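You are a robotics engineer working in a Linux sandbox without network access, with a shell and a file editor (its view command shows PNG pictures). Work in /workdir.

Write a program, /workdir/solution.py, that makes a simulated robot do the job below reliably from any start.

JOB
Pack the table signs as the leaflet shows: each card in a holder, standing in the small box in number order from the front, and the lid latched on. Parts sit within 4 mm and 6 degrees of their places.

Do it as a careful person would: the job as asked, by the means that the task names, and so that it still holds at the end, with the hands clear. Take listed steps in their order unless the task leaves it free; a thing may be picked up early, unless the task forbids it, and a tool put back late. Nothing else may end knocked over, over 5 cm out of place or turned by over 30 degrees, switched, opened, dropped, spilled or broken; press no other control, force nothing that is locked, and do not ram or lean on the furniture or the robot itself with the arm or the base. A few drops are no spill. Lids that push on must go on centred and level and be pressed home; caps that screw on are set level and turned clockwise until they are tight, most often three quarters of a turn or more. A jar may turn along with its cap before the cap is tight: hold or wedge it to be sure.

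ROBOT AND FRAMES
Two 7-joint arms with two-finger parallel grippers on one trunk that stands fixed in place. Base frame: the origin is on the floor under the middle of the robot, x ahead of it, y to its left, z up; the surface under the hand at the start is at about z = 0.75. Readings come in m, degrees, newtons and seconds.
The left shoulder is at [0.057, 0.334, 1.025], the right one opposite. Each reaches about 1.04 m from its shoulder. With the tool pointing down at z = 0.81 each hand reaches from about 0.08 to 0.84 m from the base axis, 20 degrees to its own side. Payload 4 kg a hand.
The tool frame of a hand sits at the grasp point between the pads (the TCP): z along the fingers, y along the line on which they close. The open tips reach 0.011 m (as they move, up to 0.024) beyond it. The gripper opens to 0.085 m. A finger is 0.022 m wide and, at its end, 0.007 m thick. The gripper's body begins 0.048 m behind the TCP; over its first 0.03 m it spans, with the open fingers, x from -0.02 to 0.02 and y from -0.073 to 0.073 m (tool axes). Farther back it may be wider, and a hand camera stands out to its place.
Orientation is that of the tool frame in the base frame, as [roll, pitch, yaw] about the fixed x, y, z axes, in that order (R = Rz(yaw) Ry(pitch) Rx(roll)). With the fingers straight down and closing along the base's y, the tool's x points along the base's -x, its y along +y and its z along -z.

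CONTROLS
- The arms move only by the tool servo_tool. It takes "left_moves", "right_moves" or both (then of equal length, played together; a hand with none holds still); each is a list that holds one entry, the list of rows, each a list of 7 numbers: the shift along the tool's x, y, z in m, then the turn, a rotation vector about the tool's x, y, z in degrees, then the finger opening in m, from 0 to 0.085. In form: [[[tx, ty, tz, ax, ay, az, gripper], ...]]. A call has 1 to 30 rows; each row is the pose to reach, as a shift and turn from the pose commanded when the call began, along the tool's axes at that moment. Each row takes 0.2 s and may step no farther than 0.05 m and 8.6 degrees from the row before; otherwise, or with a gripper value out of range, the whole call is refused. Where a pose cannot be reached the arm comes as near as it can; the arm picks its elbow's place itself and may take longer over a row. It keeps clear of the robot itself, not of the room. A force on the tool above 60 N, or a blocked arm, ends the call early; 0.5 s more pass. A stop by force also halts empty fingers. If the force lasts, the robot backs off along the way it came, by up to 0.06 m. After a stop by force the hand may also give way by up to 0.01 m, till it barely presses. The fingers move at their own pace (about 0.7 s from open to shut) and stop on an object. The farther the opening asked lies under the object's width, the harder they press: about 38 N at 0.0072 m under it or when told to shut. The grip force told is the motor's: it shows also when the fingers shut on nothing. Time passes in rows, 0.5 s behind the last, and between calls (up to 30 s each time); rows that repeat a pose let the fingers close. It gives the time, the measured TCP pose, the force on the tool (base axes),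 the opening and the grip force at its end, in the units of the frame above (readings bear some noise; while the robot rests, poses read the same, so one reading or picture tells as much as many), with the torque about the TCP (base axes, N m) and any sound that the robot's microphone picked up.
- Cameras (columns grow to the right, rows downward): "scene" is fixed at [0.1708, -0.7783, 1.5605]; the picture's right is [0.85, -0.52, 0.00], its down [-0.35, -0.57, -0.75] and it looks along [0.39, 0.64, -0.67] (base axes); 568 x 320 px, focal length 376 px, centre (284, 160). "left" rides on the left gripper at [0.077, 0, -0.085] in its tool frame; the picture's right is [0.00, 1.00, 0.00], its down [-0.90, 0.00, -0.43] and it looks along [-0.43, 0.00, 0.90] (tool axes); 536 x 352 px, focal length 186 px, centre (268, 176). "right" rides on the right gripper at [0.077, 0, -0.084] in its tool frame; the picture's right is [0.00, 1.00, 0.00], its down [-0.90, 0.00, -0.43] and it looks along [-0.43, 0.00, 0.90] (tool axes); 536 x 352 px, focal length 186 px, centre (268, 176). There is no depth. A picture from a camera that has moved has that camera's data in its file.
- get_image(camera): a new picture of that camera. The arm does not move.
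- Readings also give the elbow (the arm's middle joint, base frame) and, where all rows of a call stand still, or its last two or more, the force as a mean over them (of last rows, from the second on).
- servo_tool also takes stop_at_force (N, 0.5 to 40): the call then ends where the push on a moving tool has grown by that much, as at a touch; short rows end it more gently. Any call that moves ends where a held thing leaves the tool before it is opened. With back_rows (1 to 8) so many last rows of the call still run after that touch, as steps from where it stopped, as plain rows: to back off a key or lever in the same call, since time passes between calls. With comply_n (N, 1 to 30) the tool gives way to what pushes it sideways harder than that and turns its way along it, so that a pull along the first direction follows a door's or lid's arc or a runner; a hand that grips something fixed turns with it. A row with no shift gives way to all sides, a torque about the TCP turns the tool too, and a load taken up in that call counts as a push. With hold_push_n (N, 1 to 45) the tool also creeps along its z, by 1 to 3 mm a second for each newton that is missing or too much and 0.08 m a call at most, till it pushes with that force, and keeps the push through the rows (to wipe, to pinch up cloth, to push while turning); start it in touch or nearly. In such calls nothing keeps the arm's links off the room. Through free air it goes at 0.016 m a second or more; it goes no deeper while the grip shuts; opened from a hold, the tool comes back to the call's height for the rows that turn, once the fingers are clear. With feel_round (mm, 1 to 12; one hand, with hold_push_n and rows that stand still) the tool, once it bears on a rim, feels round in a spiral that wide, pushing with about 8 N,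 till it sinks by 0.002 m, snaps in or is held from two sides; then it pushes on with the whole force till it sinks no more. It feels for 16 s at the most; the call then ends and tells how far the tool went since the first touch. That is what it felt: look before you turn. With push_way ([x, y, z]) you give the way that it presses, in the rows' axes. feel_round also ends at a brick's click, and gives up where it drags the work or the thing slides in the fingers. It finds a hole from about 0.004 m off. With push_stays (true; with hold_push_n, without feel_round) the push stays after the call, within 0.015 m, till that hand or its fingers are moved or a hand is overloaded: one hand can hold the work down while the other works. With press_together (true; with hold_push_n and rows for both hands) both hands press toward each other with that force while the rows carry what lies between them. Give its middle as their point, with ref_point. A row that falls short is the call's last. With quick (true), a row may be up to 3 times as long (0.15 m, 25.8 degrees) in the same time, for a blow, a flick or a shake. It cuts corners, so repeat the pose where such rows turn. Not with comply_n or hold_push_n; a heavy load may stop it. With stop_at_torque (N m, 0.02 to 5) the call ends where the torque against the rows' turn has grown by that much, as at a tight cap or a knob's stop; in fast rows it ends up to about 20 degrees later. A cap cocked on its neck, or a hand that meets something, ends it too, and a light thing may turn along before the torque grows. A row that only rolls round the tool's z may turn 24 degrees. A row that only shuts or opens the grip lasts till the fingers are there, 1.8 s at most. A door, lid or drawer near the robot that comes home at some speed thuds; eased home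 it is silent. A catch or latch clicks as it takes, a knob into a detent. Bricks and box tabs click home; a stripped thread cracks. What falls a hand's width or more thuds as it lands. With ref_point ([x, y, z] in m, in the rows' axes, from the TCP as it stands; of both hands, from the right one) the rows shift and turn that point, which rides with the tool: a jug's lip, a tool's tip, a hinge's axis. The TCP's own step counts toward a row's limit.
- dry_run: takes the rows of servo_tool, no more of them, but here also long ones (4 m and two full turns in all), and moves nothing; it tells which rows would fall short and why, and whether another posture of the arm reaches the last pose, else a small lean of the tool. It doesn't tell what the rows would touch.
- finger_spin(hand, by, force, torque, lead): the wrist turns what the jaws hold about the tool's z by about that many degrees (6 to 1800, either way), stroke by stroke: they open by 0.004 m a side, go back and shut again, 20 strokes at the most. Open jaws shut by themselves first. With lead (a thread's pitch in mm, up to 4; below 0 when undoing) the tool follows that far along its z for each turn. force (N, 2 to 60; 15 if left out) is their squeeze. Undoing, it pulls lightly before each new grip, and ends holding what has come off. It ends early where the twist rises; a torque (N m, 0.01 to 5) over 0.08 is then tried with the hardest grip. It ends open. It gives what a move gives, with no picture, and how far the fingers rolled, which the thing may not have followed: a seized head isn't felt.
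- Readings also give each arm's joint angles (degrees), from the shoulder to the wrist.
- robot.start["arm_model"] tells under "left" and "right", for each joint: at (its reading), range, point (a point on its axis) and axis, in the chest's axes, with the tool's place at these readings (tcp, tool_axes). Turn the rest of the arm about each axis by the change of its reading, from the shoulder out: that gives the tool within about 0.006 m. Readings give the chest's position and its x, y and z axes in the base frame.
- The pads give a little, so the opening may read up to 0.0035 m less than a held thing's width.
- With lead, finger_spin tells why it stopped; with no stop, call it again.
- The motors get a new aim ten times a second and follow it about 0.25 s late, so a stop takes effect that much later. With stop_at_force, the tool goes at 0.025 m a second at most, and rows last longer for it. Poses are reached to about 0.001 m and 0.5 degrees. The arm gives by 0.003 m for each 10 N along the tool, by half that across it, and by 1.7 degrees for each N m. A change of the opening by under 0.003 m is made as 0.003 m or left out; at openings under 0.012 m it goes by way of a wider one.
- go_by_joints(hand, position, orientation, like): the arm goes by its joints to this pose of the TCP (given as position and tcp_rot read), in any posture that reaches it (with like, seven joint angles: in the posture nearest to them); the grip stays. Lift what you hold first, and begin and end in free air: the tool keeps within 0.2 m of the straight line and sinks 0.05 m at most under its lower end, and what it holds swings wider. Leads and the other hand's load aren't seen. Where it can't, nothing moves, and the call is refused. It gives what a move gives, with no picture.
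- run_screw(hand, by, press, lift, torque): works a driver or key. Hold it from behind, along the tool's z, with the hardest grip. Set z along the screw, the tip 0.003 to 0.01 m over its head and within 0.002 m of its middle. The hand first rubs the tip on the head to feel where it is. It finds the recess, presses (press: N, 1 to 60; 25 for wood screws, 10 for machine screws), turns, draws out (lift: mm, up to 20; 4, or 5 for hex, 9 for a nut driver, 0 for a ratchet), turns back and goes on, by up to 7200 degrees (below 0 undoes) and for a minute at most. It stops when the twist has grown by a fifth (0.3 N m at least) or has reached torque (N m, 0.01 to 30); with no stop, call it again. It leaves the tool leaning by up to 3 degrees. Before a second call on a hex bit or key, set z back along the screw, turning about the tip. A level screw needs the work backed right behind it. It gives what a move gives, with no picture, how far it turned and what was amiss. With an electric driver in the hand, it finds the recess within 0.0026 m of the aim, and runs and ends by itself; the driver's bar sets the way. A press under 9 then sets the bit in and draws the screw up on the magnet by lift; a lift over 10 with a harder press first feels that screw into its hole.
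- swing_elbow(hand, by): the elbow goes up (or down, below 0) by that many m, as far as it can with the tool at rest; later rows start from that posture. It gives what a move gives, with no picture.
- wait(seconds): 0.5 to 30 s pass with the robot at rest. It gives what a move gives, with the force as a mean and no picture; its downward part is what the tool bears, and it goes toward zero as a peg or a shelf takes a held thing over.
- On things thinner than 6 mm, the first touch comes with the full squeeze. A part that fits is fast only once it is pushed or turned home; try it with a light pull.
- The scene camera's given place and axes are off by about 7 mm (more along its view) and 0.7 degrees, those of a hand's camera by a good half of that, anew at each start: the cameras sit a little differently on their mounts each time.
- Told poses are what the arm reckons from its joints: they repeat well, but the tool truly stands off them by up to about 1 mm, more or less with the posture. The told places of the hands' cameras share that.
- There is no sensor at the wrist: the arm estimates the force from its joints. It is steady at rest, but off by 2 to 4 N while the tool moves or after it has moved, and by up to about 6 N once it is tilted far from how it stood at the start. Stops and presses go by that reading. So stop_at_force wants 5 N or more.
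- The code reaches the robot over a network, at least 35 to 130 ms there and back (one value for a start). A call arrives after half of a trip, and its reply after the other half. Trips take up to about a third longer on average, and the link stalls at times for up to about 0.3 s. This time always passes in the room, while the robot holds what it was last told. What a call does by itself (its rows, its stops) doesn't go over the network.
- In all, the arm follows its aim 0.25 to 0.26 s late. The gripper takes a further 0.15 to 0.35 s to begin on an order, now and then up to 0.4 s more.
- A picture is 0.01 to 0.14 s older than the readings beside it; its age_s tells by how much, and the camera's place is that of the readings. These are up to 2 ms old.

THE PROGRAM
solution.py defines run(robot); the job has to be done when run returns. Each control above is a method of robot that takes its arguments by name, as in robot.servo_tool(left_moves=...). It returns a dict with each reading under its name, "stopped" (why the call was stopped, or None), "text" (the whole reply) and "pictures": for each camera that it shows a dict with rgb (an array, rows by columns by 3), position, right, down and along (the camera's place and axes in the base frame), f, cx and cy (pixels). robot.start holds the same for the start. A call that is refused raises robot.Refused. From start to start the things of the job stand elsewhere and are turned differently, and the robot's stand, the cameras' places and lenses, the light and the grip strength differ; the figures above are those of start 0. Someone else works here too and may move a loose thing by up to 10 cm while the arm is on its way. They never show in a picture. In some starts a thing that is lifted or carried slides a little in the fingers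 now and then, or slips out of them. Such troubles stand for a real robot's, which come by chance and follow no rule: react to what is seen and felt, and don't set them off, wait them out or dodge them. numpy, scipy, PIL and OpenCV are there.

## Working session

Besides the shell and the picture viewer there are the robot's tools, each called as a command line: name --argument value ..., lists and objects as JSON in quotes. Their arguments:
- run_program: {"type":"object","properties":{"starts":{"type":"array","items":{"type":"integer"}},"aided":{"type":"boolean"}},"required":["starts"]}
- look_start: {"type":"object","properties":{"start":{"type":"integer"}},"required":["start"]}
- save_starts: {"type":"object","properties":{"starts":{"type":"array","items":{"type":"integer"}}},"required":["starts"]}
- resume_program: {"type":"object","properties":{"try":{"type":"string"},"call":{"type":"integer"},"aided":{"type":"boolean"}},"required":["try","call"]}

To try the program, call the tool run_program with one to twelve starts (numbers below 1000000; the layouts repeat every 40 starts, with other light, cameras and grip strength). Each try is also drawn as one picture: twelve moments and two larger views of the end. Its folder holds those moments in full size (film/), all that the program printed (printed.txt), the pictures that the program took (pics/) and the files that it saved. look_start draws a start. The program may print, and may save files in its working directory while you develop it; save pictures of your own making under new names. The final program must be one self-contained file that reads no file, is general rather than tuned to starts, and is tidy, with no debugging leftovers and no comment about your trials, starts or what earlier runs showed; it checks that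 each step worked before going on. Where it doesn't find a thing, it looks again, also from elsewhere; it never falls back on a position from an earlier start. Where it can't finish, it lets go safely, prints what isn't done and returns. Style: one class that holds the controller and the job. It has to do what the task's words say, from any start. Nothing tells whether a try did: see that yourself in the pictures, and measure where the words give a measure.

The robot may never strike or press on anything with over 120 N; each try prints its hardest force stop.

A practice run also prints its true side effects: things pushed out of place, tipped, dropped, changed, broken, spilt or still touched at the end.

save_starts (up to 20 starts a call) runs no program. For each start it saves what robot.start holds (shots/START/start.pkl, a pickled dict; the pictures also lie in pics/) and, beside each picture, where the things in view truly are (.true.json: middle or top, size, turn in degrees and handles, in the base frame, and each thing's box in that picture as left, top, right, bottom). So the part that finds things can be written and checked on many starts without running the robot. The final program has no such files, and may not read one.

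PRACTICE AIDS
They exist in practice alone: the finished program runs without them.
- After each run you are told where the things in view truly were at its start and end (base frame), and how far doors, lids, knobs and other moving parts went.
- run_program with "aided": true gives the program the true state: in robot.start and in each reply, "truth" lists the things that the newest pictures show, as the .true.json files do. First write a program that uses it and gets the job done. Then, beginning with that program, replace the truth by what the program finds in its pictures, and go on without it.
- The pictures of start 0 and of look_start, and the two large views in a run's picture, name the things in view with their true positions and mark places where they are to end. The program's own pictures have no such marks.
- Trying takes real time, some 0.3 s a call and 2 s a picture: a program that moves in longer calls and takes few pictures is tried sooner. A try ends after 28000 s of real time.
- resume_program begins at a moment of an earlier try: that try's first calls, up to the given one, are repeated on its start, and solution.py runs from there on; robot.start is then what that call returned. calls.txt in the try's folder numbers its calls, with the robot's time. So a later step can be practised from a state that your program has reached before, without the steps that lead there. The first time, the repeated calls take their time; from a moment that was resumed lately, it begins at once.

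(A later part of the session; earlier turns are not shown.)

```bash
cd /workdir; sed -n 420,839p src/main.py
```

```text
        if hand not in self.held:
            self.opening[hand] = opening
        self.move(hand, *(shift(z=max(0, CLEAR - end[2, 3])) @ end for end in (self.aim[hand], pose)), pose)

    def home(self, hand):
        """Brings the arm into the posture from which it works."""
        self.note(self.robot.go_by_joints(hand=hand, position=[0.42, 0.42 * SIDE[hand], 1.12],
                                          orientation=[180, 0, 0], like=[-14, 5, 0, 85, 0, 90, 14]))
        self.aim[hand] = self.pose(hand)

    def park(self, hand):
        pose = shift(420, 430 * SIDE[hand], 1050) @ tool(-30 * SIDE[hand], 10)
        if apart(self.aim[hand], pose) > 5:
            self.travel(hand, pose)

    def grasp(self, hand, thing, width):
        """Shuts the fingers on a thing of this width that stands at this pose."""
        self.fingers(hand, 0)
        if abs(self.gap(hand) - width) > 0.6 + 0.1 * width:
            self.fingers(hand, width + 12)
            self.move(hand, self.aim[hand] @ shift(z=-40), step=15)
            raise RuntimeError(f"the {hand} hand did not get a proper grip")
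        self.held[hand] = inv(self.pose(hand)) @ thing

    def release(self, hand, opening, back):
        del self.held[hand]
        self.fingers(hand, opening)
        self.move(hand, self.aim[hand] @ shift(z=-back), step=15)

    def approach(self, hand, *poses, step=12):
        """Goes on gently; on a touch it backs off and the step has failed."""
        start = self.aim[hand]
        if not self.move(hand, *poses, step=step, stop_at_force=10):
            self.move(hand, start, step=15)
            raise RuntimeError(f"something is in the way of the {hand} hand")

    def carry(self, hand, *poses, step=30, **options):
        """Moves the held thing through these poses."""
        return self.move(hand, *(pose @ inv(self.held[hand]) for pose in poses), step=step, **options)

    def set_down(self, hand, place):
        """Lowers the held thing from just over its place till it touches."""
        self.carry(hand, shift(z=-10) @ place, step=4, stop_at_force=6)

    # Looking

    def survey(self):
        """Looks over the whole table with both hands, from other places each time, and finds the things."""
        hands = sorted(SIDE, key=lambda hand: SIDE[hand] * self.aim[hand][1, 3])
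        views = []
        for (x, y, z), hand in product(next(self.viewpoints), hands):
            if abs(self.state[hand + "_joint angles"][0]) > 110:
                self.rise(hand, 1080)
                self.home(hand)
            self.travel(hand, shift(x, y * SIDE[hand], z) @ tool(0, 35))
            views.append(self.look(hand))
        self.box, quality = search(views, BOX, shift(620, -150, TABLE), (250, 280), 45)[0]
        require(quality > 0.3, "the box is not to be seen")
        self.holders = []
        if len(self.slots) < len(BAYS):
            for holder, quality in search(views, HOLDER_OUTLINE, shift(700, 50, TABLE), (350, 400), 90, count=12):
                free = apart(holder, self.box) > 115 and all(apart(holder, other) > 30 for other in self.holders)
                if free and quality > 0.42:
                    self.holders.append(holder)
            del self.holders[len(BAYS) - len(self.slots) - len(self.held):]
        self.cards = {}
        for colour in BAYS:
            card, quality = search(views, CARD_TOP, shift(620, 260, TABLE + 6), (270, 220), 50, colour)[0]
            if quality > 0.27:
                self.cards[colour] = card
        self.overview = views

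    def find_box(self, views):
        self.box = locate(views, BOX, level(self.box, TABLE), 0.42, "box")

    def inspect(self, hand):
        """Two views into the box from above; measures the box anew."""
        if hand not in self.inspection:
            self.park(OTHER[hand])
            first, second = (self.box @ shift(x, y * SIDE[hand], 155) @ tool(-90 * SIDE[hand], 22)
                             for x, y in ((35, 15), (-35, 35)))
            self.travel(hand, first)
            views = [self.look(hand)]
            self.move(hand, second)
            views.append(self.look(hand))
            self.find_box(views)
            self.inspection[hand] = views
        return self.inspection[hand]

    def obstacles(self, but=None):
        blocks = [(self.box, (104, 98, 95)), (self.box, (45, 132, 80))]
        blocks += [(holder, (74, 5, 62)) for holder in self.holders if holder is not but]
        return blocks + [(card, (72, 18, 70)) for card in self.cards.values()]

    def lane(self):
        """A place for a holder on the table between the box and the rack, well away from the table's edges."""
        return shift(0, 240) @ level(self.box, TABLE) @ turn("z", 90)

    # Holders

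    def bay(self, colour):
        return self.box @ shift(BAYS[colour], 0, 4) @ turn("z", 90)

    def bay_entry(self, colour):
        """How a holder is held in its bay: in the outer bays it leans inward, so the hand clears the rim."""
        lean = -10 * np.sign(BAYS[colour]) * (abs(BAYS[colour]) > 41)
        return self.bay(colour) @ shift(z=18 * np.sin(np.radians(abs(lean)))) @ turn("x", lean)

    def reaches_bay(self, hand, colour, grip):
        entry = self.bay_entry(colour) @ grip
        return hand == "right" and reaches(hand, entry, shift(z=100) @ entry)

    @staticmethod
    def holder_way(holder, grip, roll):
        """The tool round a holder's top, and the holder tipped by roll on its foot's edge to meet that tool."""
        top, edge = shift(z=62), shift(y=-18 * np.sign(roll))
        around = holder @ top @ turn("x", roll) @ shift(y=-roll / 5) @ inv(top) @ grip
        return around, holder @ edge @ turn("x", roll) @ inv(edge)

    def plan_holder(self, holder, colour):
        """The hand, the holder's frame for it, the grip and the roll that take a holder with least ado."""
        blocks, plans = self.obstacles(but=holder), []
        for hand, roll, lean, along in product(SIDE, range(0, 37, 6), (0, 9, 18, 25), (0, -25, 25)):
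            outward = holder[:2, 3] - (60, 330 * SIDE[hand])
            heading = np.degrees(np.arctan2(outward[1], outward[0])) - 25 * SIDE[hand]
            thing = facing(holder, np.clip(heading, -60, 60))
            roll *= np.sign(thing[:2, 1] @ outward)
            grip = pinch(41, lean, along)
            around, tipped = self.holder_way(thing, grip, roll)
            if reaches(hand, around, shift(z=15) @ tipped @ grip):
                room = min(clearance(gripper_balls(36), pose, blocks) for pose in (around, tipped @ grip))
                cost = abs(roll) + 0.1 * lean + 0.25 * abs(along) + max(0, 12 - room)
                if room > 3:
                    plans.append((cost + 20 * (not self.reaches_bay(hand, colour, grip)), hand, thing, grip, roll))
        require(plans, "no hand can get at the holder")
        return min(plans, key=lambda plan: plan[0])[1:]

    def take_holder(self, colour):
        require(self.holders, "no holder is to be seen")
        nearest = min(self.holders, key=lambda holder: apart(holder, self.lane()))
        hand, guess, grip, roll = self.plan_holder(nearest, colour)
        self.holders = [holder for holder in self.holders if holder is not nearest]
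        self.park(OTHER[hand])
        self.travel(hand, self.holder_way(guess, grip, roll)[0] @ shift(z=-70))
        holder = locate([self.look(hand)], HOLDER, guess, 0.5, "holder", fine=(3, 3, 0, 0, 0, 1.5))
        require(apart(holder, guess) < 12, "the holder has been moved")
        around, tipped = self.holder_way(holder, grip, roll)
        self.fingers(hand, 30 + abs(roll) / 4)
        self.approach(hand, around @ shift(z=-35), around)
        again, quality = refine([self.look(hand)], HOLDER, holder, (25, 6, 0, 0, 0, 3))
        require(quality > 0.45 and apart(again, holder) < 4, "the holder has been moved")
        if roll:
            self.move(hand, tipped @ grip, step=6)
        self.grasp(hand, tipped, 7.2)
        self.carry(hand, shift(z=15) @ tipped)

    def glide(self, hand, place):
        """Carries the held holder just over the table to place, or as far as the way is free."""
        held, blocks = self.held[hand], self.obstacles()

        def free(pose):
            return min(clearance(HOLDER_BALLS, pose @ held, blocks), clearance(gripper_balls(8), pose, blocks)) > 4

        way = list(takewhile(free, self.path(hand, [shift(z=18) @ place @ inv(held)], 15)))
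        if way:
            self.move(hand, way[-1], step=30)

    def fill_bay(self, colour):
        if not self.held:
            self.take_holder(colour)
        (hand, held), = self.held.items()
        self.park(OTHER[hand])
        self.glide(hand, facing(self.lane(), yaw_of(self.pose(hand) @ held)))
        if not self.reaches_bay(hand, colour, inv(held)):
            place = level(self.pose(hand) @ held, TABLE)
            self.carry(hand, shift(z=18) @ place)
            self.set_down(hand, place)
            self.release(hand, 16, 40)
            self.holders.append(place)
            return
        self.rise(hand, CLEAR + 10)
        self.carry(hand, shift(z=112) @ self.bay_entry(colour))
        self.find_box([self.look(hand)])
        require(self.reaches_bay(hand, colour, inv(held)), "the box has been moved out of reach")
        entry = self.bay_entry(colour)
        self.carry(hand, shift(z=100) @ entry, shift(z=18) @ entry, step=20)
        self.find_box([self.look(hand)])
        entry = self.bay_entry(colour)
        self.carry(hand, shift(z=16) @ entry, step=4)
        self.set_down(hand, entry)
        self.release(hand, 16, 25)

    def bay_filled(self, colour):
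        views = self.inspect("right")
        holder, quality = refine(views, HOLDER, self.bay(colour), (4, 4, 0, 0, 0, 2.5))
        if quality > 0.27:
            along = offset(holder, self.bay(colour))[0]
            self.slots[colour] = inv(self.box) @ holder @ shift(-along if abs(along) > 2.8 else 0)
        return colour in self.slots

    # Cards

    def mouth(self, hand, colour):
        """The frame of a card whose foot is just at the mouth of its holder."""
        return facing(self.box @ self.slots[colour], yaw_of(self.box) - 90 * SIDE[hand]) @ shift(z=62)

    def reaches_mouth(self, hand, colour, grip):
        return reaches(hand, *(shift(z=z) @ self.mouth(hand, colour) @ grip for z in (-35, 50)))

    def showing(self, hand):
        """Where a hand shows its card, and the pose from which the other hand looks at the card's face."""
        card = shift(np.clip(self.box[0, 3], 540, 620), self.box[1, 3] + 215, 865) @ turn("z", -15 * SIDE[hand])
        return card, card @ shift(0, -135 * SIDE[hand], 50) @ tool(90 * SIDE[hand], 58)

    def take_card(self, colour):
        flat, quality = search(self.overview, CARD_FLAT, shift(620, 100, TABLE), (330, 400), 180, colour)[0]
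        require(quality < 0.45, f"the {colour} card lies flat")
        require(colour in self.cards, f"the {colour} card is not to be seen")
        guess = self.cards[colour]
        grips = [pinch(47, lean, -0.75 * lean) for lean in (10, 20, 30, 40)]
        grips = [grip for grip in grips if reaches("left", guess @ grip, guess @ grip @ shift(z=-40))]
        require(grips, f"the {colour} card is out of reach")
        grip = next((grip for grip in grips if self.reaches_mouth("left", colour, grip)), grips[-1])
        self.travel("left", guess @ grip @ shift(z=-70))
        card = locate([self.look("left")], CARD_TOP, guess, 0.25, colour + " card", colour, (3, 3, 0, 0, 0, 1.5))
        require(apart(card, guess) < 14, f"the {colour} card has been moved")
        self.fingers("left", 14)
        self.move("left", card @ grip @ shift(z=-45))
        again, quality = refine([self.look("left")], CARD_TOP, card, (25, 6, 0, 0, 0, 3), colour)
        require(quality > 0.25 and apart(again, card) < 5, f"the {colour} card has been moved")
        self.approach("left", card @ grip)
        self.grasp("left", card, 1.6)
        self.carry("left", card @ shift(z=25), card @ shift(z=110), step=20)

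    def measure_card(self, hand, colour):
        """The other hand looks at how the card sits in the fingers."""
        card, witness = self.showing(hand)
        self.travel(hand, card @ inv(self.held[hand]))
        self.travel(OTHER[hand], self.pose(hand) @ self.held[hand] @ inv(card) @ witness)
        view = self.look(OTHER[hand])
        guess = self.pose(hand) @ self.held[hand]
        seen, quality = refine([view], CARD_FACE, guess, (14, 4, 16, 0, 12, 0), colour, samples=4000)
        require(quality > 0.45, f"the {colour} card is not to be seen in the hand")
        self.held[hand] = self.held[hand] @ nudges([offset(seen, guess) * (1, 0, 1, 0, 1, 0)])[0]

    def hand_over(self):
        """The right hand takes the card from the left."""
        self.park("right")
        card = shift(520, self.box[1, 3] + 215, 865) @ turn("z", -90)
        self.carry("left", card)
        lean = np.degrees(np.arccos(-self.held["left"][2, 2]))
        grip = card @ turn("z", 180) @ pinch(50, 78 - lean, -30)
        self.travel("right", grip @ shift(z=-60), opening=20)
        self.approach("right", grip)
        self.grasp("right", self.pose("left") @ self.held["left"] @ turn("z", 180), 1.6)
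        self.release("left", 20, 70)
        self.park("left")

    def insert_card(self, colour):
        if not self.held:
            self.park("right")
            self.take_card(colour)
        hand = next(iter(self.held))
        self.measure_card(hand, colour)
        if hand == "left" and not self.reaches_mouth(hand, colour, inv(self.held[hand])):
            self.hand_over()
            hand = "right"
            self.measure_card(hand, colour)
        self.park(OTHER[hand])
        self.carry(hand, shift(z=50) @ self.mouth(hand, colour))
        self.find_box([self.look(hand)])
        self.carry(hand, shift(z=44) @ self.mouth(hand, colour), shift(z=14) @ self.mouth(hand, colour), step=15)
        self.find_box([self.look(hand)])
        mouth = self.mouth(hand, colour)
        if self.carry(hand, shift(z=10) @ mouth, shift(z=-35) @ mouth, step=4, stop_at_force=6):
            self.release(hand, 14, 50)
        else:
            print(f"The {colour} card met the edge of its holder.")
            self.carry(hand, shift(z=50) @ mouth, step=15)

    def card_seated(self, colour):
        views = self.inspect(min(SIDE, key=lambda hand: apart(self.aim[hand], self.box)))
        seat = self.box @ self.slots[colour] @ shift(z=4)
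        card, quality = refine(views, CARD_TOP, seat, (6, 4, 20, 0, 8, 2), colour)
        return quality > 0.35 and offset(card, seat)[2] < 6

    # Lid and latches

    def beside(self, hand, y, z):
        """The shut fingers on their side of the box, pointing in and down, with their tips at y and z."""
        return self.box @ shift(0, y * SIDE[hand], z) @ tool(-90 * SIDE[hand], 50) @ shift(-11, 0, -TIP)

    @staticmethod
    def under_latch(angle, radius):
        """Where fingertips (y, z) carry a latch that stands open by angle."""
        angle = np.radians(angle + 8.3)
        return 102.1 + radius * np.sin(angle), 69.5 + radius * np.cos(angle)

    def see_latch(self, hand):
        self.travel(hand, self.beside(hand, 185, 115), opening=0)
        view = self.look(hand)
        box = locate([view], BOX, self.box, 0.3, "box", fine=(3, 3, 0, 0, 0, 1.5))
        require(apart(box, self.box) < 10, "the box has been moved")
        return latch_angle(view, self.box, hand)

    def latch_raised(self, hand):
        self.inspect(hand)
        return self.see_latch(hand) < 100

    def raise_latch(self, hand):
        """Swings a hanging latch up, so that a push from the side can shut it later."""
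        start = self.beside(hand, *self.under_latch(158, 28))
        self.move(hand, shift(z=-8) @ start @ shift(z=-45), shift(z=-8) @ start, step=12, stop_at_force=12)
        arc = [self.beside(hand, *self.under_latch(angle, np.interp(angle, (110, 145), (29.5, 28))))
               for angle in range(158, 70, -4)]
        self.play({hand: [shift(z=-4) @ start] + arc}, pressing=True)
        self.move(hand, shift(z=-4) @ arc[-1] @ shift(z=-12), self.beside(hand, 185, 115), step=12)

    def lid_seat(self):
        return self.box @ shift(z=81) @ turn("z", 90)

    def take_lid(self):
        guess, quality = search(self.overview, LID, shift(600, -380, TABLE), (250, 300), 90)[0]
        require(quality > 0.45, "the lid is not to be seen")
        guess = facing(guess, 30)
        lean = next((lean for lean in (0, 8, 16) if reaches("right", shift(z=45) @ self.lid_seat() @ pinch(11, lean))), 24)
        grip = pinch(11 + lean / 6, lean)
        self.travel("right", shift(z=110) @ guess @ grip)
        lid = locate([self.look("right")], LID, guess, 0.5, "lid")
        require(apart(lid, guess) < 15, "the lid has been moved")
        self.fingers("right", 40)
        self.approach("right", shift(z=45) @ lid @ grip, lid @ grip, step=15)
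        self.grasp("right", lid, 15.6)
        aside = shift(-30, -25) @ lid
        self.carry("right", shift(z=12) @ lid, shift(z=25) @ aside, shift(z=135) @ aside, step=20)
        self.carry("right", shift(*aside[:2, 3], TABLE + 135) @ turn("z", yaw_of(self.lid_seat())))

    def put_lid_on(self):
        self.park("left")
        if not self.held:
            self.take_lid()
        for height in (45, 22):
            self.carry("right", shift(z=height) @ self.lid_seat())
            view = self.look("right")
            self.find_box([view])
            lid, quality = refine([view], LID, self.pose("right") @ self.held["right"], (10, 2, 10, 0, 6, 1), samples=4000)
            require(quality > 0.45, "the lid is not to be seen in the hand")
            self.held["right"] = inv(self.pose("right")) @ lid
        self.carry("right", shift(z=20) @ self.lid_seat())
        self.set_down("right", self.lid_seat())
        self.release("right", 40, 45)

    def lid_seated(self):
        views = self.inspect("right")
        lid, quality = refine(views, LID, self.lid_seat(), (8, 8, 10, 5, 5, 3), samples=6000)
        return quality > 0.45 and (np.abs(offset(lid, self.lid_seat())) < (3.5, 3.5, 6, 2.5, 2.5, 2)).all()

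    def latches_shut(self):
        require(self.lid_seated(), "the lid does not sit on the box")
        return max(self.see_latch(hand) for hand in ("right", "left")) < 10

    def shut_latches(self):
        """Both hands push at once, so that the box stays where it is."""
        def both(points):
            return self.play({hand: [self.beside(hand, *point) for point in points] for hand in SIDE}, pressing=True)

        both([(170, 90), (155, 72), (140, 60), (130, 54), (130, 54)])
        both([self.under_latch(angle, 29.5) for angle in range(105, 40, -5)]
             + [(122, 88.5), (120, 90), (118, 91.5), (116, 92.5)])
        rest = {hand: self.force(hand) for hand in SIDE}
        self.clicks = 0
        for y in range(114, 80, -2):
            if not both([(y + 1, 94), (y, 94)]) or self.clicks >= 2:
                break
            if max(norm(self.force(hand) - rest[hand]) for hand in SIDE) > 46:
                break
        both([(back, 94) for back in np.linspace(y, 125, 10)] + [(140, 98), (160, 105), (185, 115)])

    # The job

    def persist(self, done, act, *what):
        """Acts until the check passes; after trouble it first looks over the table again."""
        for attempt in range(ATTEMPTS + 1):
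            try:
                if not self.overview:
                    self.survey()
                if not self.held and done(*what):
                    return True
                if attempt < ATTEMPTS:
                    act(*what)
            except (RuntimeError, self.robot.Refused) as trouble:
                print(f"Trouble: {trouble}.")
                self.overview = []
        return False

    def steps(self):
        for colour in ("blue", "red", "yellow", "green"):
            yield f"the holder for the {colour} card is not in its bay", self.bay_filled, self.fill_bay, colour
        for colour in BAYS:
            yield f"the {colour} card is not in its holder", self.card_seated, self.insert_card, colour
        for hand in SIDE:
            yield f"the {hand} latch is not raised", self.latch_raised, self.raise_latch, hand
        yield "the lid is not on", self.lid_seated, self.put_lid_on
        yield "the lid is not latched", self.latches_shut, self.shut_latches

    def run(self):
        for hand in SIDE:
            self.home(hand)
        for missing, *step in self.steps():
            if not self.persist(*step):
                print(f"Not done: {missing}, nor is what comes after that.")
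                break
        else:
            print("The signs are packed and the lid is latched.")
        for hand in SIDE:
            self.park(hand)


def run(robot):
    Packer(robot).run()
```

```bash
cd /workdir; cat src/dev.py; cat mk.sh; cat p/h.py; ls; ls runs 2>/dev/null | tail -30
```

```text
# ---- development only
import pickle, sys
np.set_printoptions(precision=1, suppress=True, linewidth=170)
LOG = open("log.txt", "w", buffering=1)
JOINTS = open("joints.txt", "w", buffering=1)
def caller(skip=("look", "note", "play", "move", "carry", "travel", "fingers", "<listcomp>", "<genexpr>", "locate", "inspect", "find_box", "refine", "logged", "settle", "missed", "both", "rise")):
    f = sys._getframe(2)
    while f.f_code.co_name in skip: f = f.f_back
    return f.f_code.co_name
def as_frame(t): return shift(t["centre"][0] * 1000, t["centre"][1] * 1000, t["foot_top_z"][0] * 1000) @ turn("z", t["yaw"])
plain_refine = refine
def logged(views, model, pose, spread, kind="pale", **kw):
    fit, q = plain_refine(views, model, pose, spread, kind, **kw)
    if sys._getframe(1).f_code.co_name in ("search", "calibrate") or tuple(spread[:2]) == (25, 25): return fit, q
    name = next((k for k, v in globals().items() if v is model and k.isupper()), "?")
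    key = {"BOX": "small clear", "LID": "lid with", "HOLDER": "holder"}.get(name, kind + " table")
    ts = [t for t in getattr(views[-1], "truth", None) or [] if key in t["name"]]
    s = f"{getattr(views[-1], 'number', 0):3d} {caller():13s} {name:9s} {kind:6s} q {q:.2f} step {offset(fit, pose)}"
    if ts:
        mid = fit @ shift(z={"BOX": 47, "LID": 19, "HOLDER": 31}.get(name, 35))
        t = min(ts, key=lambda t: norm(np.multiply(t["centre"], 1000) - mid[:3, 3]))
        s += f" err {mid[:3, :3].T @ (mid[:3, 3] - np.multiply(t['centre'], 1000))} yaw {(yaw_of(fit) - t['yaw'] + 45) % 90 - 45:.1f} tilt {t['tilt']}"
    print(s, file=LOG)
    return fit, q
refine = logged
plain_latch = latch_angle
def latch_angle(view, box, hand):
    a = plain_latch(view, box, hand)
    print(f"{view.number:3d} latch {hand} {a} true", [t.get("now") for t in view.truth or [] if hand + " latch" in t["name"]], file=LOG)
    return a
class Dev(Packer):
    def __init__(self, robot):
        self.count = self.calls = 0
        super().__init__(robot)
        for hand in SIDE: cv2.imwrite(f"v_000_{hand}.png", robot.start["pictures"][hand]["rgb"][..., ::-1])
    def note(self, reply):
        self.calls += 1
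        print(self.calls, caller(), *[np.round(reply[h + "_joint angles"]).astype(int) for h in SIDE if h + "_joint angles" in reply], file=JOINTS)
        heard = [l for l in reply["text"].split("\n") if l.startswith("heard")]
        if heard or reply.get("stopped"): print(f"    call {self.calls} t {reply['time_s']} {caller()} {heard} {(reply.get('stopped') or '')[:70]}", file=LOG)
        if any("thud" in l for l in heard): print("  thud", caller(), "call", self.calls)
        return super().note(reply)
    def settle(self, hand, goal, stopped, pressing):
        try: super().settle(hand, goal, stopped, pressing)
        finally: self.missed(hand, goal, stopped, pressing)
    def missed(self, hand, goal, stopped, pressing):
        miss = offset(self.pose(hand), goal)
        if not (stopped or pressing) and norm(miss[:3]) > 3: print("  MISS", caller(), hand, miss, attitude(goal), np.round(self.state[hand + "_joint angles"]), "call", self.calls)
    def set_down(self, hand, place):
        super().set_down(hand, place)
        print("    set down", offset(self.pose(hand) @ self.held[hand], place), file=LOG)
    def look(self, hand):
        view = super().look(hand)
        self.count += 1
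        tag = caller()
        view.truth, view.number = self.state.get("truth"), self.count
        cv2.imwrite(f"v_{self.count:03d}_{tag}.png", view.rgb[..., ::-1].astype(np.uint8))
        pickle.dump(dict(hand=hand, tag=tag, call=self.calls, truth=view.truth, mount=self.mount[hand], box=self.box, slots=dict(self.slots), poses={h: self.pose(h) for h in SIDE}, gaps={h: self.gap(h) for h in SIDE}, held=dict(self.held)), open(f"v_{self.count:03d}_{tag}.pkl", "wb"))
        return view
    def survey(self):
        print(f"SURVEY call {self.calls} t {self.state['time_s']} picture {self.count + 1}", file=LOG)
        if self.calls > 5: print(f"  (call {self.calls}, picture {self.count})")
        super().survey()
    def take_card(self, colour):
        try: super().take_card(colour)
        except RuntimeError as e:
            if "lies flat" in str(e): print(e, "call", self.calls); raise KeyboardInterrupt
            raise
def run(robot):
    d = Dev(robot)
    try: d.run()
    except KeyboardInterrupt: pass
    print("t", d.state["time_s"], "calls", d.calls, "pictures", d.count)
cd /workdir; cat src/main.py src/dev.py $@ > solution.py; (cd /tmp; python -c "import sys; sys.path.insert(0,'/workdir'); import solution") && echo built; date
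import sys,glob,pickle,os
sys.path.insert(0,'/workdir/src')
import data
from data import plane,grid,tile,as_frame,true,true_box
from main import *
import main
np.set_printoptions(precision=1,suppress=True,linewidth=170)
def files(tag,runs): return sorted(glob.glob(f'/workdir/runs/{runs}*/v_*_{tag}.pkl'))
def V(f):
    if not f.endswith('pkl'):
        r,n=f.split(':'); f=glob.glob(f'/workdir/runs/{r}/v_{int(n):03d}_*.pkl')[0]
    d=pickle.load(open(f,'rb')); rgb=cv2.imread(f[:-3]+'png')[...,::-1].copy()
    if 'mount' not in d: d['mount']=data.cal(os.path.dirname(f),d['hand'])
    h=d['hand']; v=view_of(rgb,d['poses'][h]@d['mount'],finger_mask(d['mount'],d['gaps'][h],rgb.shape[:2]))
    d['rgb']=rgb; d['cam']=v.camera; d['name']='/'.join(f.split('/')[-2:])[:-4]; v.d=d; return v
def pairs(tag,runs):
    fs=files(tag,runs); out=[]; k=0
    while k<len(fs)-1:
        a,b=fs[k],fs[k+1]
        if os.path.dirname(a)==os.path.dirname(b) and int(os.path.basename(b)[2:5])==int(os.path.basename(a)[2:5])+1: out.append((a,b)); k+=2
        else: k+=1
    return out
def truths(vs,name):
    out=[]
    for v in vs:
        for t in v.d['truth']:
            if name in t['name'] and t not in out: out.append(t)
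    return out
def draw(view,model,pose,im=None,s=2,kind='pale'):
    if im is None: im=cv2.resize(view.d['rgb'][...,::-1],None,fx=s,fy=s,interpolation=cv2.INTER_CUBIC)
    r,w=responses(view,model,pose[None],kind,0.8)
    q=((model[:,0]@pose.T)[:,:3]-view.camera[:3,3])@view.camera[:3,:3]; uv=CENTRE+FOCAL*q[:,:2]/q[:,2:]
    for (u,v),a,b in zip(uv,r[0],w[0]):
        if b>0.3: cv2.circle(im,(int(((u+.5)*s-.5)*8),int(((v+.5)*s-.5)*8)),8,(0,255,0) if a>0.4 else (0,255,255) if a>0 else (0,0,255),-1,shift=3)
    return im
dev
ed.py
lay.py
lay2.py
mk.sh
mont.py
p
pics
rot.py
runs
shots
sn.py
solution.py
src
start0
up.py
v
027_start44
027_start45
027_start46
027_start47
027_start48
027_start49
027_start50
027_start52
027_start53
027_start55
028_start50
029_start0
030_start44
031_start44
032_start44
033_start44
034_start0
034_start40
035_start81
035_start82
035_start83
035_start84
035_start85
035_start86
035_start87
035_start88
035_start89
035_start90
035_start91
035_start94
```

```bash
cd /workdir/runs; ls 035_start82 | head -20; for s in 82 83; do echo == $s; cat 035_start$s/printed.txt | head -30; head -60 035_start$s/log.txt | cut -c1-190; done
```

```text
calls.txt
film
film.png
joints.txt
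log.txt
pics
printed.txt
solution.py
v_000_left.png
v_000_right.png
v_001_survey.pkl
v_001_survey.png
v_002_survey.pkl
v_002_survey.png
v_003_survey.pkl
v_003_survey.png
v_004_survey.pkl
v_004_survey.png
v_005_bay_filled.pkl
v_005_bay_filled.png
== 82
  MISS fill_bay right [ 10.9   3.1 -14.3  -1.4   1.2  -0.6] [ 538.  -100.8  835.6   -0.2  -25.    72.8] [-16.  45. -46. 103.  23.  27.  38.] call 95
Trouble: no holder is to be seen.
  (call 105, picture 30)
Trouble: no holder is to be seen.
  (call 118, picture 36)
Trouble: no holder is to be seen.
  (call 131, picture 42)
Trouble: no holder is to be seen.
  (call 146, picture 48)
Trouble: no holder is to be seen.
  (call 159, picture 54)
Not done: the holder for the yellow card is not in its bay, nor is what comes after that.
t 283.7 calls 173 pictures 60
SURVEY call 2 t 15.1 picture 1
  6 bay_filled    BOX       pale   q 0.79 step [-0.  -0.1 -0.2  0.   0.   0. ] err [-0.4  0.  -0.2] yaw -0.2 tilt 0
  6 bay_filled    HOLDER    pale   q 0.11 step [ 4.  4.  0.  0.  0. -0.] err [-228.   -82.     3.8] yaw -21.2 tilt 0
  7 take_holder   HOLDER    pale   q 0.83 step [-0.1  0.   0.   0.   0.  -0. ] err [0.  0.4 0. ] yaw -0.4 tilt 0
  8 take_holder   HOLDER    pale   q 0.85 step [-0.2  0.   0.   0.   0.  -0. ] err [-0.2  0.4  0. ] yaw -0.5 tilt 0
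  9 fill_bay      BOX       pale   q 0.73 step [-0.  -0.  -0.1  0.   0.  -0. ] err [-0.2  0.2 -0.1] yaw -0.3 tilt 0
 10 fill_bay      BOX       pale   q 0.81 step [ 0. -0. -0.  0.  0.  0.] err [ 0.   0.4 -0. ] yaw -0.4 tilt 0
    call 30 t 57.2 set_down [] stopped in row 7 (right hand): the force on the tool changed by as muc
    set down [ 0.  -0.4  0.1  0.   0.1  0.2]
 12 bay_filled    BOX       pale   q 0.79 step [-0.   0.  -0.1  0.   0.  -0. ] err [-0.5  0.2 -1.1] yaw -0.2 tilt 0
 12 bay_filled    HOLDER    pale   q 0.46 step [ 0.1 -0.7  0.   0.   0.  -0.3] err [ 0.  -0.  -0.1] yaw -0.5 tilt 0
 12 bay_filled    HOLDER    pale   q 0.11 step [ 4.  -3.9  0.   0.   0.   0. ] err [  4.  119.8  -0.1] yaw -0.2 tilt 0
 13 take_holder   HOLDER    pale   q 0.86 step [ 0. -0.  0.  0.  0. -0.] err [0.3 0.4 0. ] yaw -0.0 tilt 0
 14 take_holder   HOLDER    pale   q 0.84 step [ 0.1  0.2  0.   0.   0.  -0.1] err [0.5 0.6 0. ] yaw -0.1 tilt 0
 15 fill_bay      BOX       pale   q 0.79 step [ 0.1  0.  -0.1  0.   0.   0. ] err [-0.1  0.1 -1.1] yaw -0.2 tilt 0
 16 fill_bay      BOX       pale   q 0.82 step [-0.2  0.  -0.3  0.   0.  -0.1] err [ 0.   0.1 -1.3] yaw -0.2 tilt 0
    call 52 t 86.4 set_down [] stopped in row 5 (right hand): the force on the tool changed by as muc
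    set down [-0.9  0.5  5.5 -0.   0.1 -0. ]
 18 bay_filled    BOX       pale   q 0.80 step [ 0.   0.1 -0.2  0.   0.   0. ] err [-0.3  0.2 -0.2] yaw -0.3 tilt 0
 18 bay_filled    HOLDER    pale   q 0.49 step [-1.3 -0.2  0.   0.   0.   0.7] err [ 0.2  0.2 -0.2] yaw 0.4 tilt 0
 18 bay_filled    HOLDER    pale   q 0.09 step [-4.  -4.   0.   0.   0.   1.1] err [ -3.4 -44.5  -0.2] yaw 0.9 tilt 0
 19 take_holder   HOLDER    pale   q 0.83 step [-0.  -0.   0.   0.   0.   0.1] err [-0.3 -0.4  0. ] yaw -0.3 tilt 0
 20 take_holder   HOLDER    pale   q 0.86 step [-0.4  0.3  0.   0.   0.   0. ] err [-0.7 -0.1  0. ] yaw -0.3 tilt 0
 21 fill_bay      BOX       pale   q 0.84 step [ 0.   0.1 -0.1  0.   0.  -0. ] err [-0.1  0.5 -0.1] yaw -0.1 tilt 0
 22 fill_bay      BOX       pale   q 0.64 step [-2.8  0.6 -4.   0.   0.  -0.1] err [-2.6  0.9 -4. ] yaw -0.3 tilt 0
    call 74 t 113.8 set_down [] stopped in row 3 (right hand): the force on the tool changed by as muc
    set down [ 0.7 -0.3 13.   0.   0.   0.2]
 24 bay_filled    BOX       pale   q 0.80 step [ 0.   0.  -0.3  0.   0.  -0. ] err [-0.5  0.2 -0.3] yaw -0.2 tilt 0
 24 bay_filled    HOLDER    pale   q 0.09 step [-4.  -4.   0.   0.   0.   2.5] err [-3.9  0.4 -4.3] yaw 2.3 tilt 15
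 25 take_holder   HOLDER    pale   q 0.65 step [0.  0.  0.  0.  0.  0.1] err [0.7 0.5 0. ] yaw -0.5 tilt 0
 26 take_holder   HOLDER    pale   q 0.58 step [ 0.  -0.1  0.   0.   0.   0.2] err [0.7 0.4 0. ] yaw -0.3 tilt 0
 27 fill_bay      BOX       pale   q 0.75 step [-0.1  0.1 -0.4  0.   0.  -0.1] err [-0.3 -0.1 -0.4] yaw -0.3 tilt 0
 28 fill_bay      BOX       pale   q 0.71 step [ 0.   0.3 -0.4  0.   0.   0.1] err [-0.1  0.4 -0.4] yaw -0.2 tilt 0
    call 98 t 146.3 set_down [] stopped in row 3 (right hand): the force on the tool changed by as muc
    set down [ 2.2 -1.1 12.6 -0.3 -0.3  0. ]
 30 bay_filled    BOX       pale   q 0.78 step [ 0. -0.  0.  0.  0. -0.] err [-0.1  0.3  0. ] yaw -0.3 tilt 0
 30 bay_filled    HOLDER    pale   q 0.19 step [-1.2 -2.7  0.   0.   0.  -0.1] err [ -1.  -15.7  -5. ] yaw -0.4 tilt 25
SURVEY call 105 t 153.1 picture 31
 36 bay_filled    BOX       pale   q 0.78 step [0.  0.  0.1 0.  0.  0. ] err [-0.2  0.1  0.1] yaw -0.3 tilt 0
 36 bay_filled    HOLDER    pale   q 0.21 step [-1.4 -2.8  0.   0.   0.  -0.1] err [ -1.3 -15.6  -4.9] yaw -0.3 tilt 25
SURVEY call 118 t 176.8 picture 37
 42 bay_filled    BOX       pale   q 0.79 step [-0.  0. -0.  0.  0. -0.] err [-0.1  0.3 -0. ] yaw -0.2 tilt 0
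 42 bay_filled    HOLDER    pale   q 0.21 step [ 0.2 -2.4  0.   0.   0.  -0.3] err [  0.5 -15.4  -5. ] yaw -0.5 tilt 25
SURVEY call 131 t 201.9 picture 43
 48 bay_filled    BOX       pale   q 0.79 step [-0.  -0.   0.2  0.   0.  -0. ] err [-0.   0.2  0.2] yaw -0.2 tilt 0
 48 bay_filled    HOLDER    pale   q 0.21 step [-0.7 -2.3  0.   0.   0.  -0.4] err [ -0.4 -15.3  -4.8] yaw -0.6 tilt 25
SURVEY call 146 t 232.9 picture 49
 54 bay_filled    BOX       pale   q 0.78 step [-0.  -0.  -0.2  0.   0.   0. ] err [-0.2  0.3 -0.2] yaw -0.2 tilt 0
 54 bay_filled    HOLDER    pale   q 0.21 step [-1.  -2.9  0.   0.   0.  -0.7] err [ -0.6 -15.7  -5.2] yaw -0.9 tilt 25
SURVEY call 159 t 256.1 picture 55
 60 bay_filled    BOX       pale   q 0.79 step [-0.   0.   0.3  0.   0.  -0. ] err [-0.   0.2  0.3] yaw -0.2 tilt 0
 60 bay_filled    HOLDER    pale   q 0.22 step [-0.6 -2.6  0.   0.   0.   0. ] err [ -0.5 -15.6  -4.7] yaw -0.2 tilt 25
== 83
  MISS grasp right [ 0.8  2.6 -3.5 -0.4  0.   0.3] [786.9  49.3 816.5 -24.1  -8.5 108.9] [ 15.  72. -42.  38.  41.  52.  68.] call 89
  MISS take_holder right [-0.5 -3.2  3.9  0.4 -0.1 -0.1] [787.7  49.8 835.8 -24.4  -8.7 108.6] [ 15.  71. -42.  38.  40.  54.  69.] call 91
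Trouble: no holder is to be seen.
  (call 106, picture 30)
Trouble: no holder is to be seen.
  (call 119, picture 36)
Trouble: no holder is to be seen.
  (call 132, picture 42)
Trouble: no holder is to be seen.
  (call 147, picture 48)
Trouble: no holder is to be seen.
  (call 160, picture 54)
Trouble: no holder is to be seen.
  (call 173, picture 60)
Not done: the holder for the green card is not in its bay, nor is what comes after that.
t 332.6 calls 189 pictures 66
SURVEY call 2 t 14.9 picture 1
  6 bay_filled    BOX       pale   q 0.76 step [0.1 0.1 0.3 0.  0.  0.1] err [-0.5  0.1  0.3] yaw 0.2 tilt 0
  6 bay_filled    HOLDER    pale   q 0.16 step [ 4.   3.6  0.   0.   0.  -0.2] err [-205.6  -90.     4.3] yaw -1.1 tilt 0
  7 take_holder   HOLDER    pale   q 0.83 step [-0.  0.  0.  0.  0.  0.] err [-0.4  0.7  0. ] yaw 0.1 tilt 0
  8 take_holder   HOLDER    pale   q 0.80 step [ 0.  -0.5  0.   0.   0.   0.2] err [-0.4  0.2  0. ] yaw 0.3 tilt 0
  9 fill_bay      BOX       pale   q 0.75 step [ 0.   0.7  0.2  0.   0.  -0. ] err [-0.6  0.9  0.2] yaw -0.1 tilt 0
 10 fill_bay      BOX       pale   q 0.76 step [-0.   0.  -0.1  0.   0.  -0. ] err [-0.3  0.5 -1.1] yaw -0.0 tilt 0
    call 30 t 58.8 set_down [] stopped in row 7 (right hand): the force on the tool changed by as muc
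    set down [ 0.3 -0.2 -0.2 -0.1 -0.1 -0.2]
 12 bay_filled    BOX       pale   q 0.76 step [-0.  -0.2  0.6  0.   0.   0.1] err [-0.3  0.4 -0.4] yaw 0.1 tilt 0
 12 bay_filled    HOLDER    pale   q 0.55 step [ 0.2 -0.5  0.   0.   0.  -0. ] err [0.7 0.3 0.6] yaw 0.1 tilt 0
 12 bay_filled    HOLDER    pale   q 0.15 step [ 4.  -1.6  0.   0.   0.   0.4] err [  5.2 122.1   0.6] yaw 0.5 tilt 0
 13 take_holder   HOLDER    pale   q 0.79 step [0.  0.  0.  0.  0.  0.1] err [-0.3 -0.3  0. ] yaw 0.3 tilt 0
 14 take_holder   HOLDER    pale   q 0.81 step [-0.2 -0.2  0.   0.   0.  -0. ] err [-0.5 -0.6  0. ] yaw 0.2 tilt 0
 15 fill_bay      BOX       pale   q 0.68 step [-0.5  0.1  1.1  0.   0.  -0.2] err [-1.1  0.5  0.1] yaw 0.0 tilt 0
 16 fill_bay      BOX       pale   q 0.79 step [-0.4  0.2 -0.6  0.   0.  -0.1] err [-0.2  1.  -0.6] yaw -0.1 tilt 0
    call 52 t 88.5 set_down [] stopped in row 7 (right hand): the force on the tool changed by as muc
    set down [-0.5 -1.   0.7 -0.1  0.1 -0.2]
 18 bay_filled    BOX       pale   q 0.75 step [0.  0.1 0.4 0.  0.  0. ] err [-0.4  0.5  0.4] yaw 0.1 tilt 0
 18 bay_filled    HOLDER    pale   q 0.43 step [-3.6  0.3  0.   0.   0.  -0.1] err [-4.1  0.1  0.4] yaw 0.1 tilt 0
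 18 bay_filled    HOLDER    pale   q 0.17 step [-4.  -3.6  0.   0.   0.  -0.7] err [ -3.9 -44.9   0.4] yaw -0.6 tilt 0
 19 take_holder   HOLDER    pale   q 0.85 step [0.  0.  0.  0.  0.  0.1] err [-0.2  0.9  0. ] yaw -0.0 tilt 0
 20 take_holder   HOLDER    pale   q 0.83 step [ 0.1 -0.5  0.   0.   0.   0. ] err [-0.1  0.4  0. ] yaw 0.0 tilt 0
 21 fill_bay      BOX       pale   q 0.68 step [-0.3 -0.1  0.7  0.   0.  -0. ] err [-0.9  2.1  0.7] yaw -0.3 tilt 0
 22 fill_bay      BOX       pale   q 0.73 step [-0.2 -0.  -0.4  0.   0.   0.1] err [-0.1  0.6 -0.4] yaw -0.1 tilt 0
    call 74 t 118.9 set_down [] stopped in row 7 (right hand): the force on the tool changed by as muc
    set down [ 0.4  0.2  0.2 -0.1 -0.1  0.1]
 24 bay_filled    BOX       pale   q 0.73 step [ 0.   0.1  0.3  0.   0.  -0. ] err [-0.4  0.5  0.3] yaw 0.1 tilt 0
 24 bay_filled    HOLDER    pale   q 0.42 step [ 0.5  0.4  0.   0.   0.  -0.2] err [0.7 0.4 0.3] yaw -0.1 tilt 0
 24 bay_filled    HOLDER    pale   q 0.07 step [-4.  -3.   0.   0.   0.   0.2] err [-4.4 39.   0.3] yaw 0.3 tilt 0
 25 take_holder   HOLDER    pale   q 0.73 step [ 0.  0.  0.  0.  0. -0.] err [-1.  -0.2  0. ] yaw 0.0 tilt 0
 26 take_holder   HOLDER    pale   q 0.76 step [ 0.7 -0.1  0.   0.   0.   0. ] err [-0.2 -0.3  0. ] yaw 0.0 tilt 0
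 27 fill_bay      BOX       pale   q 0.76 step [-0.   0.7  0.5  0.   0.   0. ] err [-0.5  2.1  0.5] yaw -0.1 tilt 0
 28 fill_bay      BOX       pale   q 0.76 step [ 0.1 -0.1  0.5  0.   0.   0.1] err [-0.4  0.3  0.5] yaw -0.1 tilt 0
    call 99 t 152.2 set_down [] stopped in row 4 (right hand): the force on the tool changed by as muc
    set down [ 0.4 -1.1  9.8 -0.1  0.  -0.2]
 30 bay_filled    BOX       pale   q 0.71 step [ 0.   0.   0.4  0.   0.  -0.1] err [-0.3  0.4  0.4] yaw 0.2 tilt 0
 30 bay_filled    HOLDER    pale   q 0.15 step [ 1.6 -2.5  0.   0.   0.  -0.8] err [ 0.5 -5.7 -3.6] yaw 0.4 tilt 16
SURVEY call 106 t 160.1 picture 31
 36 bay_filled    BOX       pale   q 0.71 step [ 0.  -0.   0.5  0.   0.   0. ] err [-0.1  0.5  0.5] yaw 0.2 tilt 0
 36 bay_filled    HOLDER    pale   q 0.15 step [ 1.9 -1.9  0.   0.   0.  -1. ] err [ 1.  -5.3 -3.5] yaw 0.2 tilt 16
SURVEY call 119 t 186.2 picture 37
 42 bay_filled    BOX       pale   q 0.72 step [0.  0.  0.3 0.  0.  0. ] err [-0.2  0.3  0.3] yaw 0.1 tilt 0
 42 bay_filled    HOLDER    pale   q 0.15 step [ 1.9 -2.1  0.   0.   0.  -0.3] err [ 0.7 -5.5 -3.7] yaw 0.8 tilt 16
SURVEY call 132 t 213.8 picture 43
 48 bay_filled    BOX       pale   q 0.72 step [ 0.  -0.   0.4  0.   0.   0. ] err [-0.5  0.4  0.4] yaw 0.1 tilt 0
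 48 bay_filled    HOLDER    pale   q 0.14 step [ 1.1 -4.   0.   0.   0.  -2.5] err [ 0.3 -7.1 -3.6] yaw -1.4 tilt 16
SURVEY call 147 t 246.7 picture 49
 54 bay_filled    BOX       pale   q 0.71 step [ 0.1 -0.   0.6  0.   0.   0. ] err [-0.1  0.5  0.6] yaw 0.0 tilt 0
 54 bay_filled    HOLDER    pale   q 0.14 step [ 1.5 -2.1  0.   0.   0.  -0.9] err [ 0.5 -5.5 -3.4] yaw 0.1 tilt 16
SURVEY call 160 t 270.4 picture 55
 60 bay_filled    BOX       pale   q 0.73 step [ 0.1 -0.1  0.3  0.   0.  -0. ] err [-0.1  0.4  0.3] yaw 0.1 tilt 0
 60 bay_filled    HOLDER    pale   q 0.15 step [ 1.5 -2.1  0.   0.   0.  -1. ] err [ 0.5 -5.5 -3.7] yaw 0.1 tilt 16
SURVEY call 173 t 296.6 picture 61
 66 bay_filled    BOX       pale   q 0.72 step [ 0.1 -0.   0.6  0.   0.   0. ] err [-0.   0.2  0.6] yaw 0.1 tilt 0
 66 bay_filled    HOLDER    pale   q 0.15 step [ 1.6 -2.   0.   0.   0.  -0.9] err [ 0.4 -5.5 -3.4] yaw 0.1 tilt 16
```

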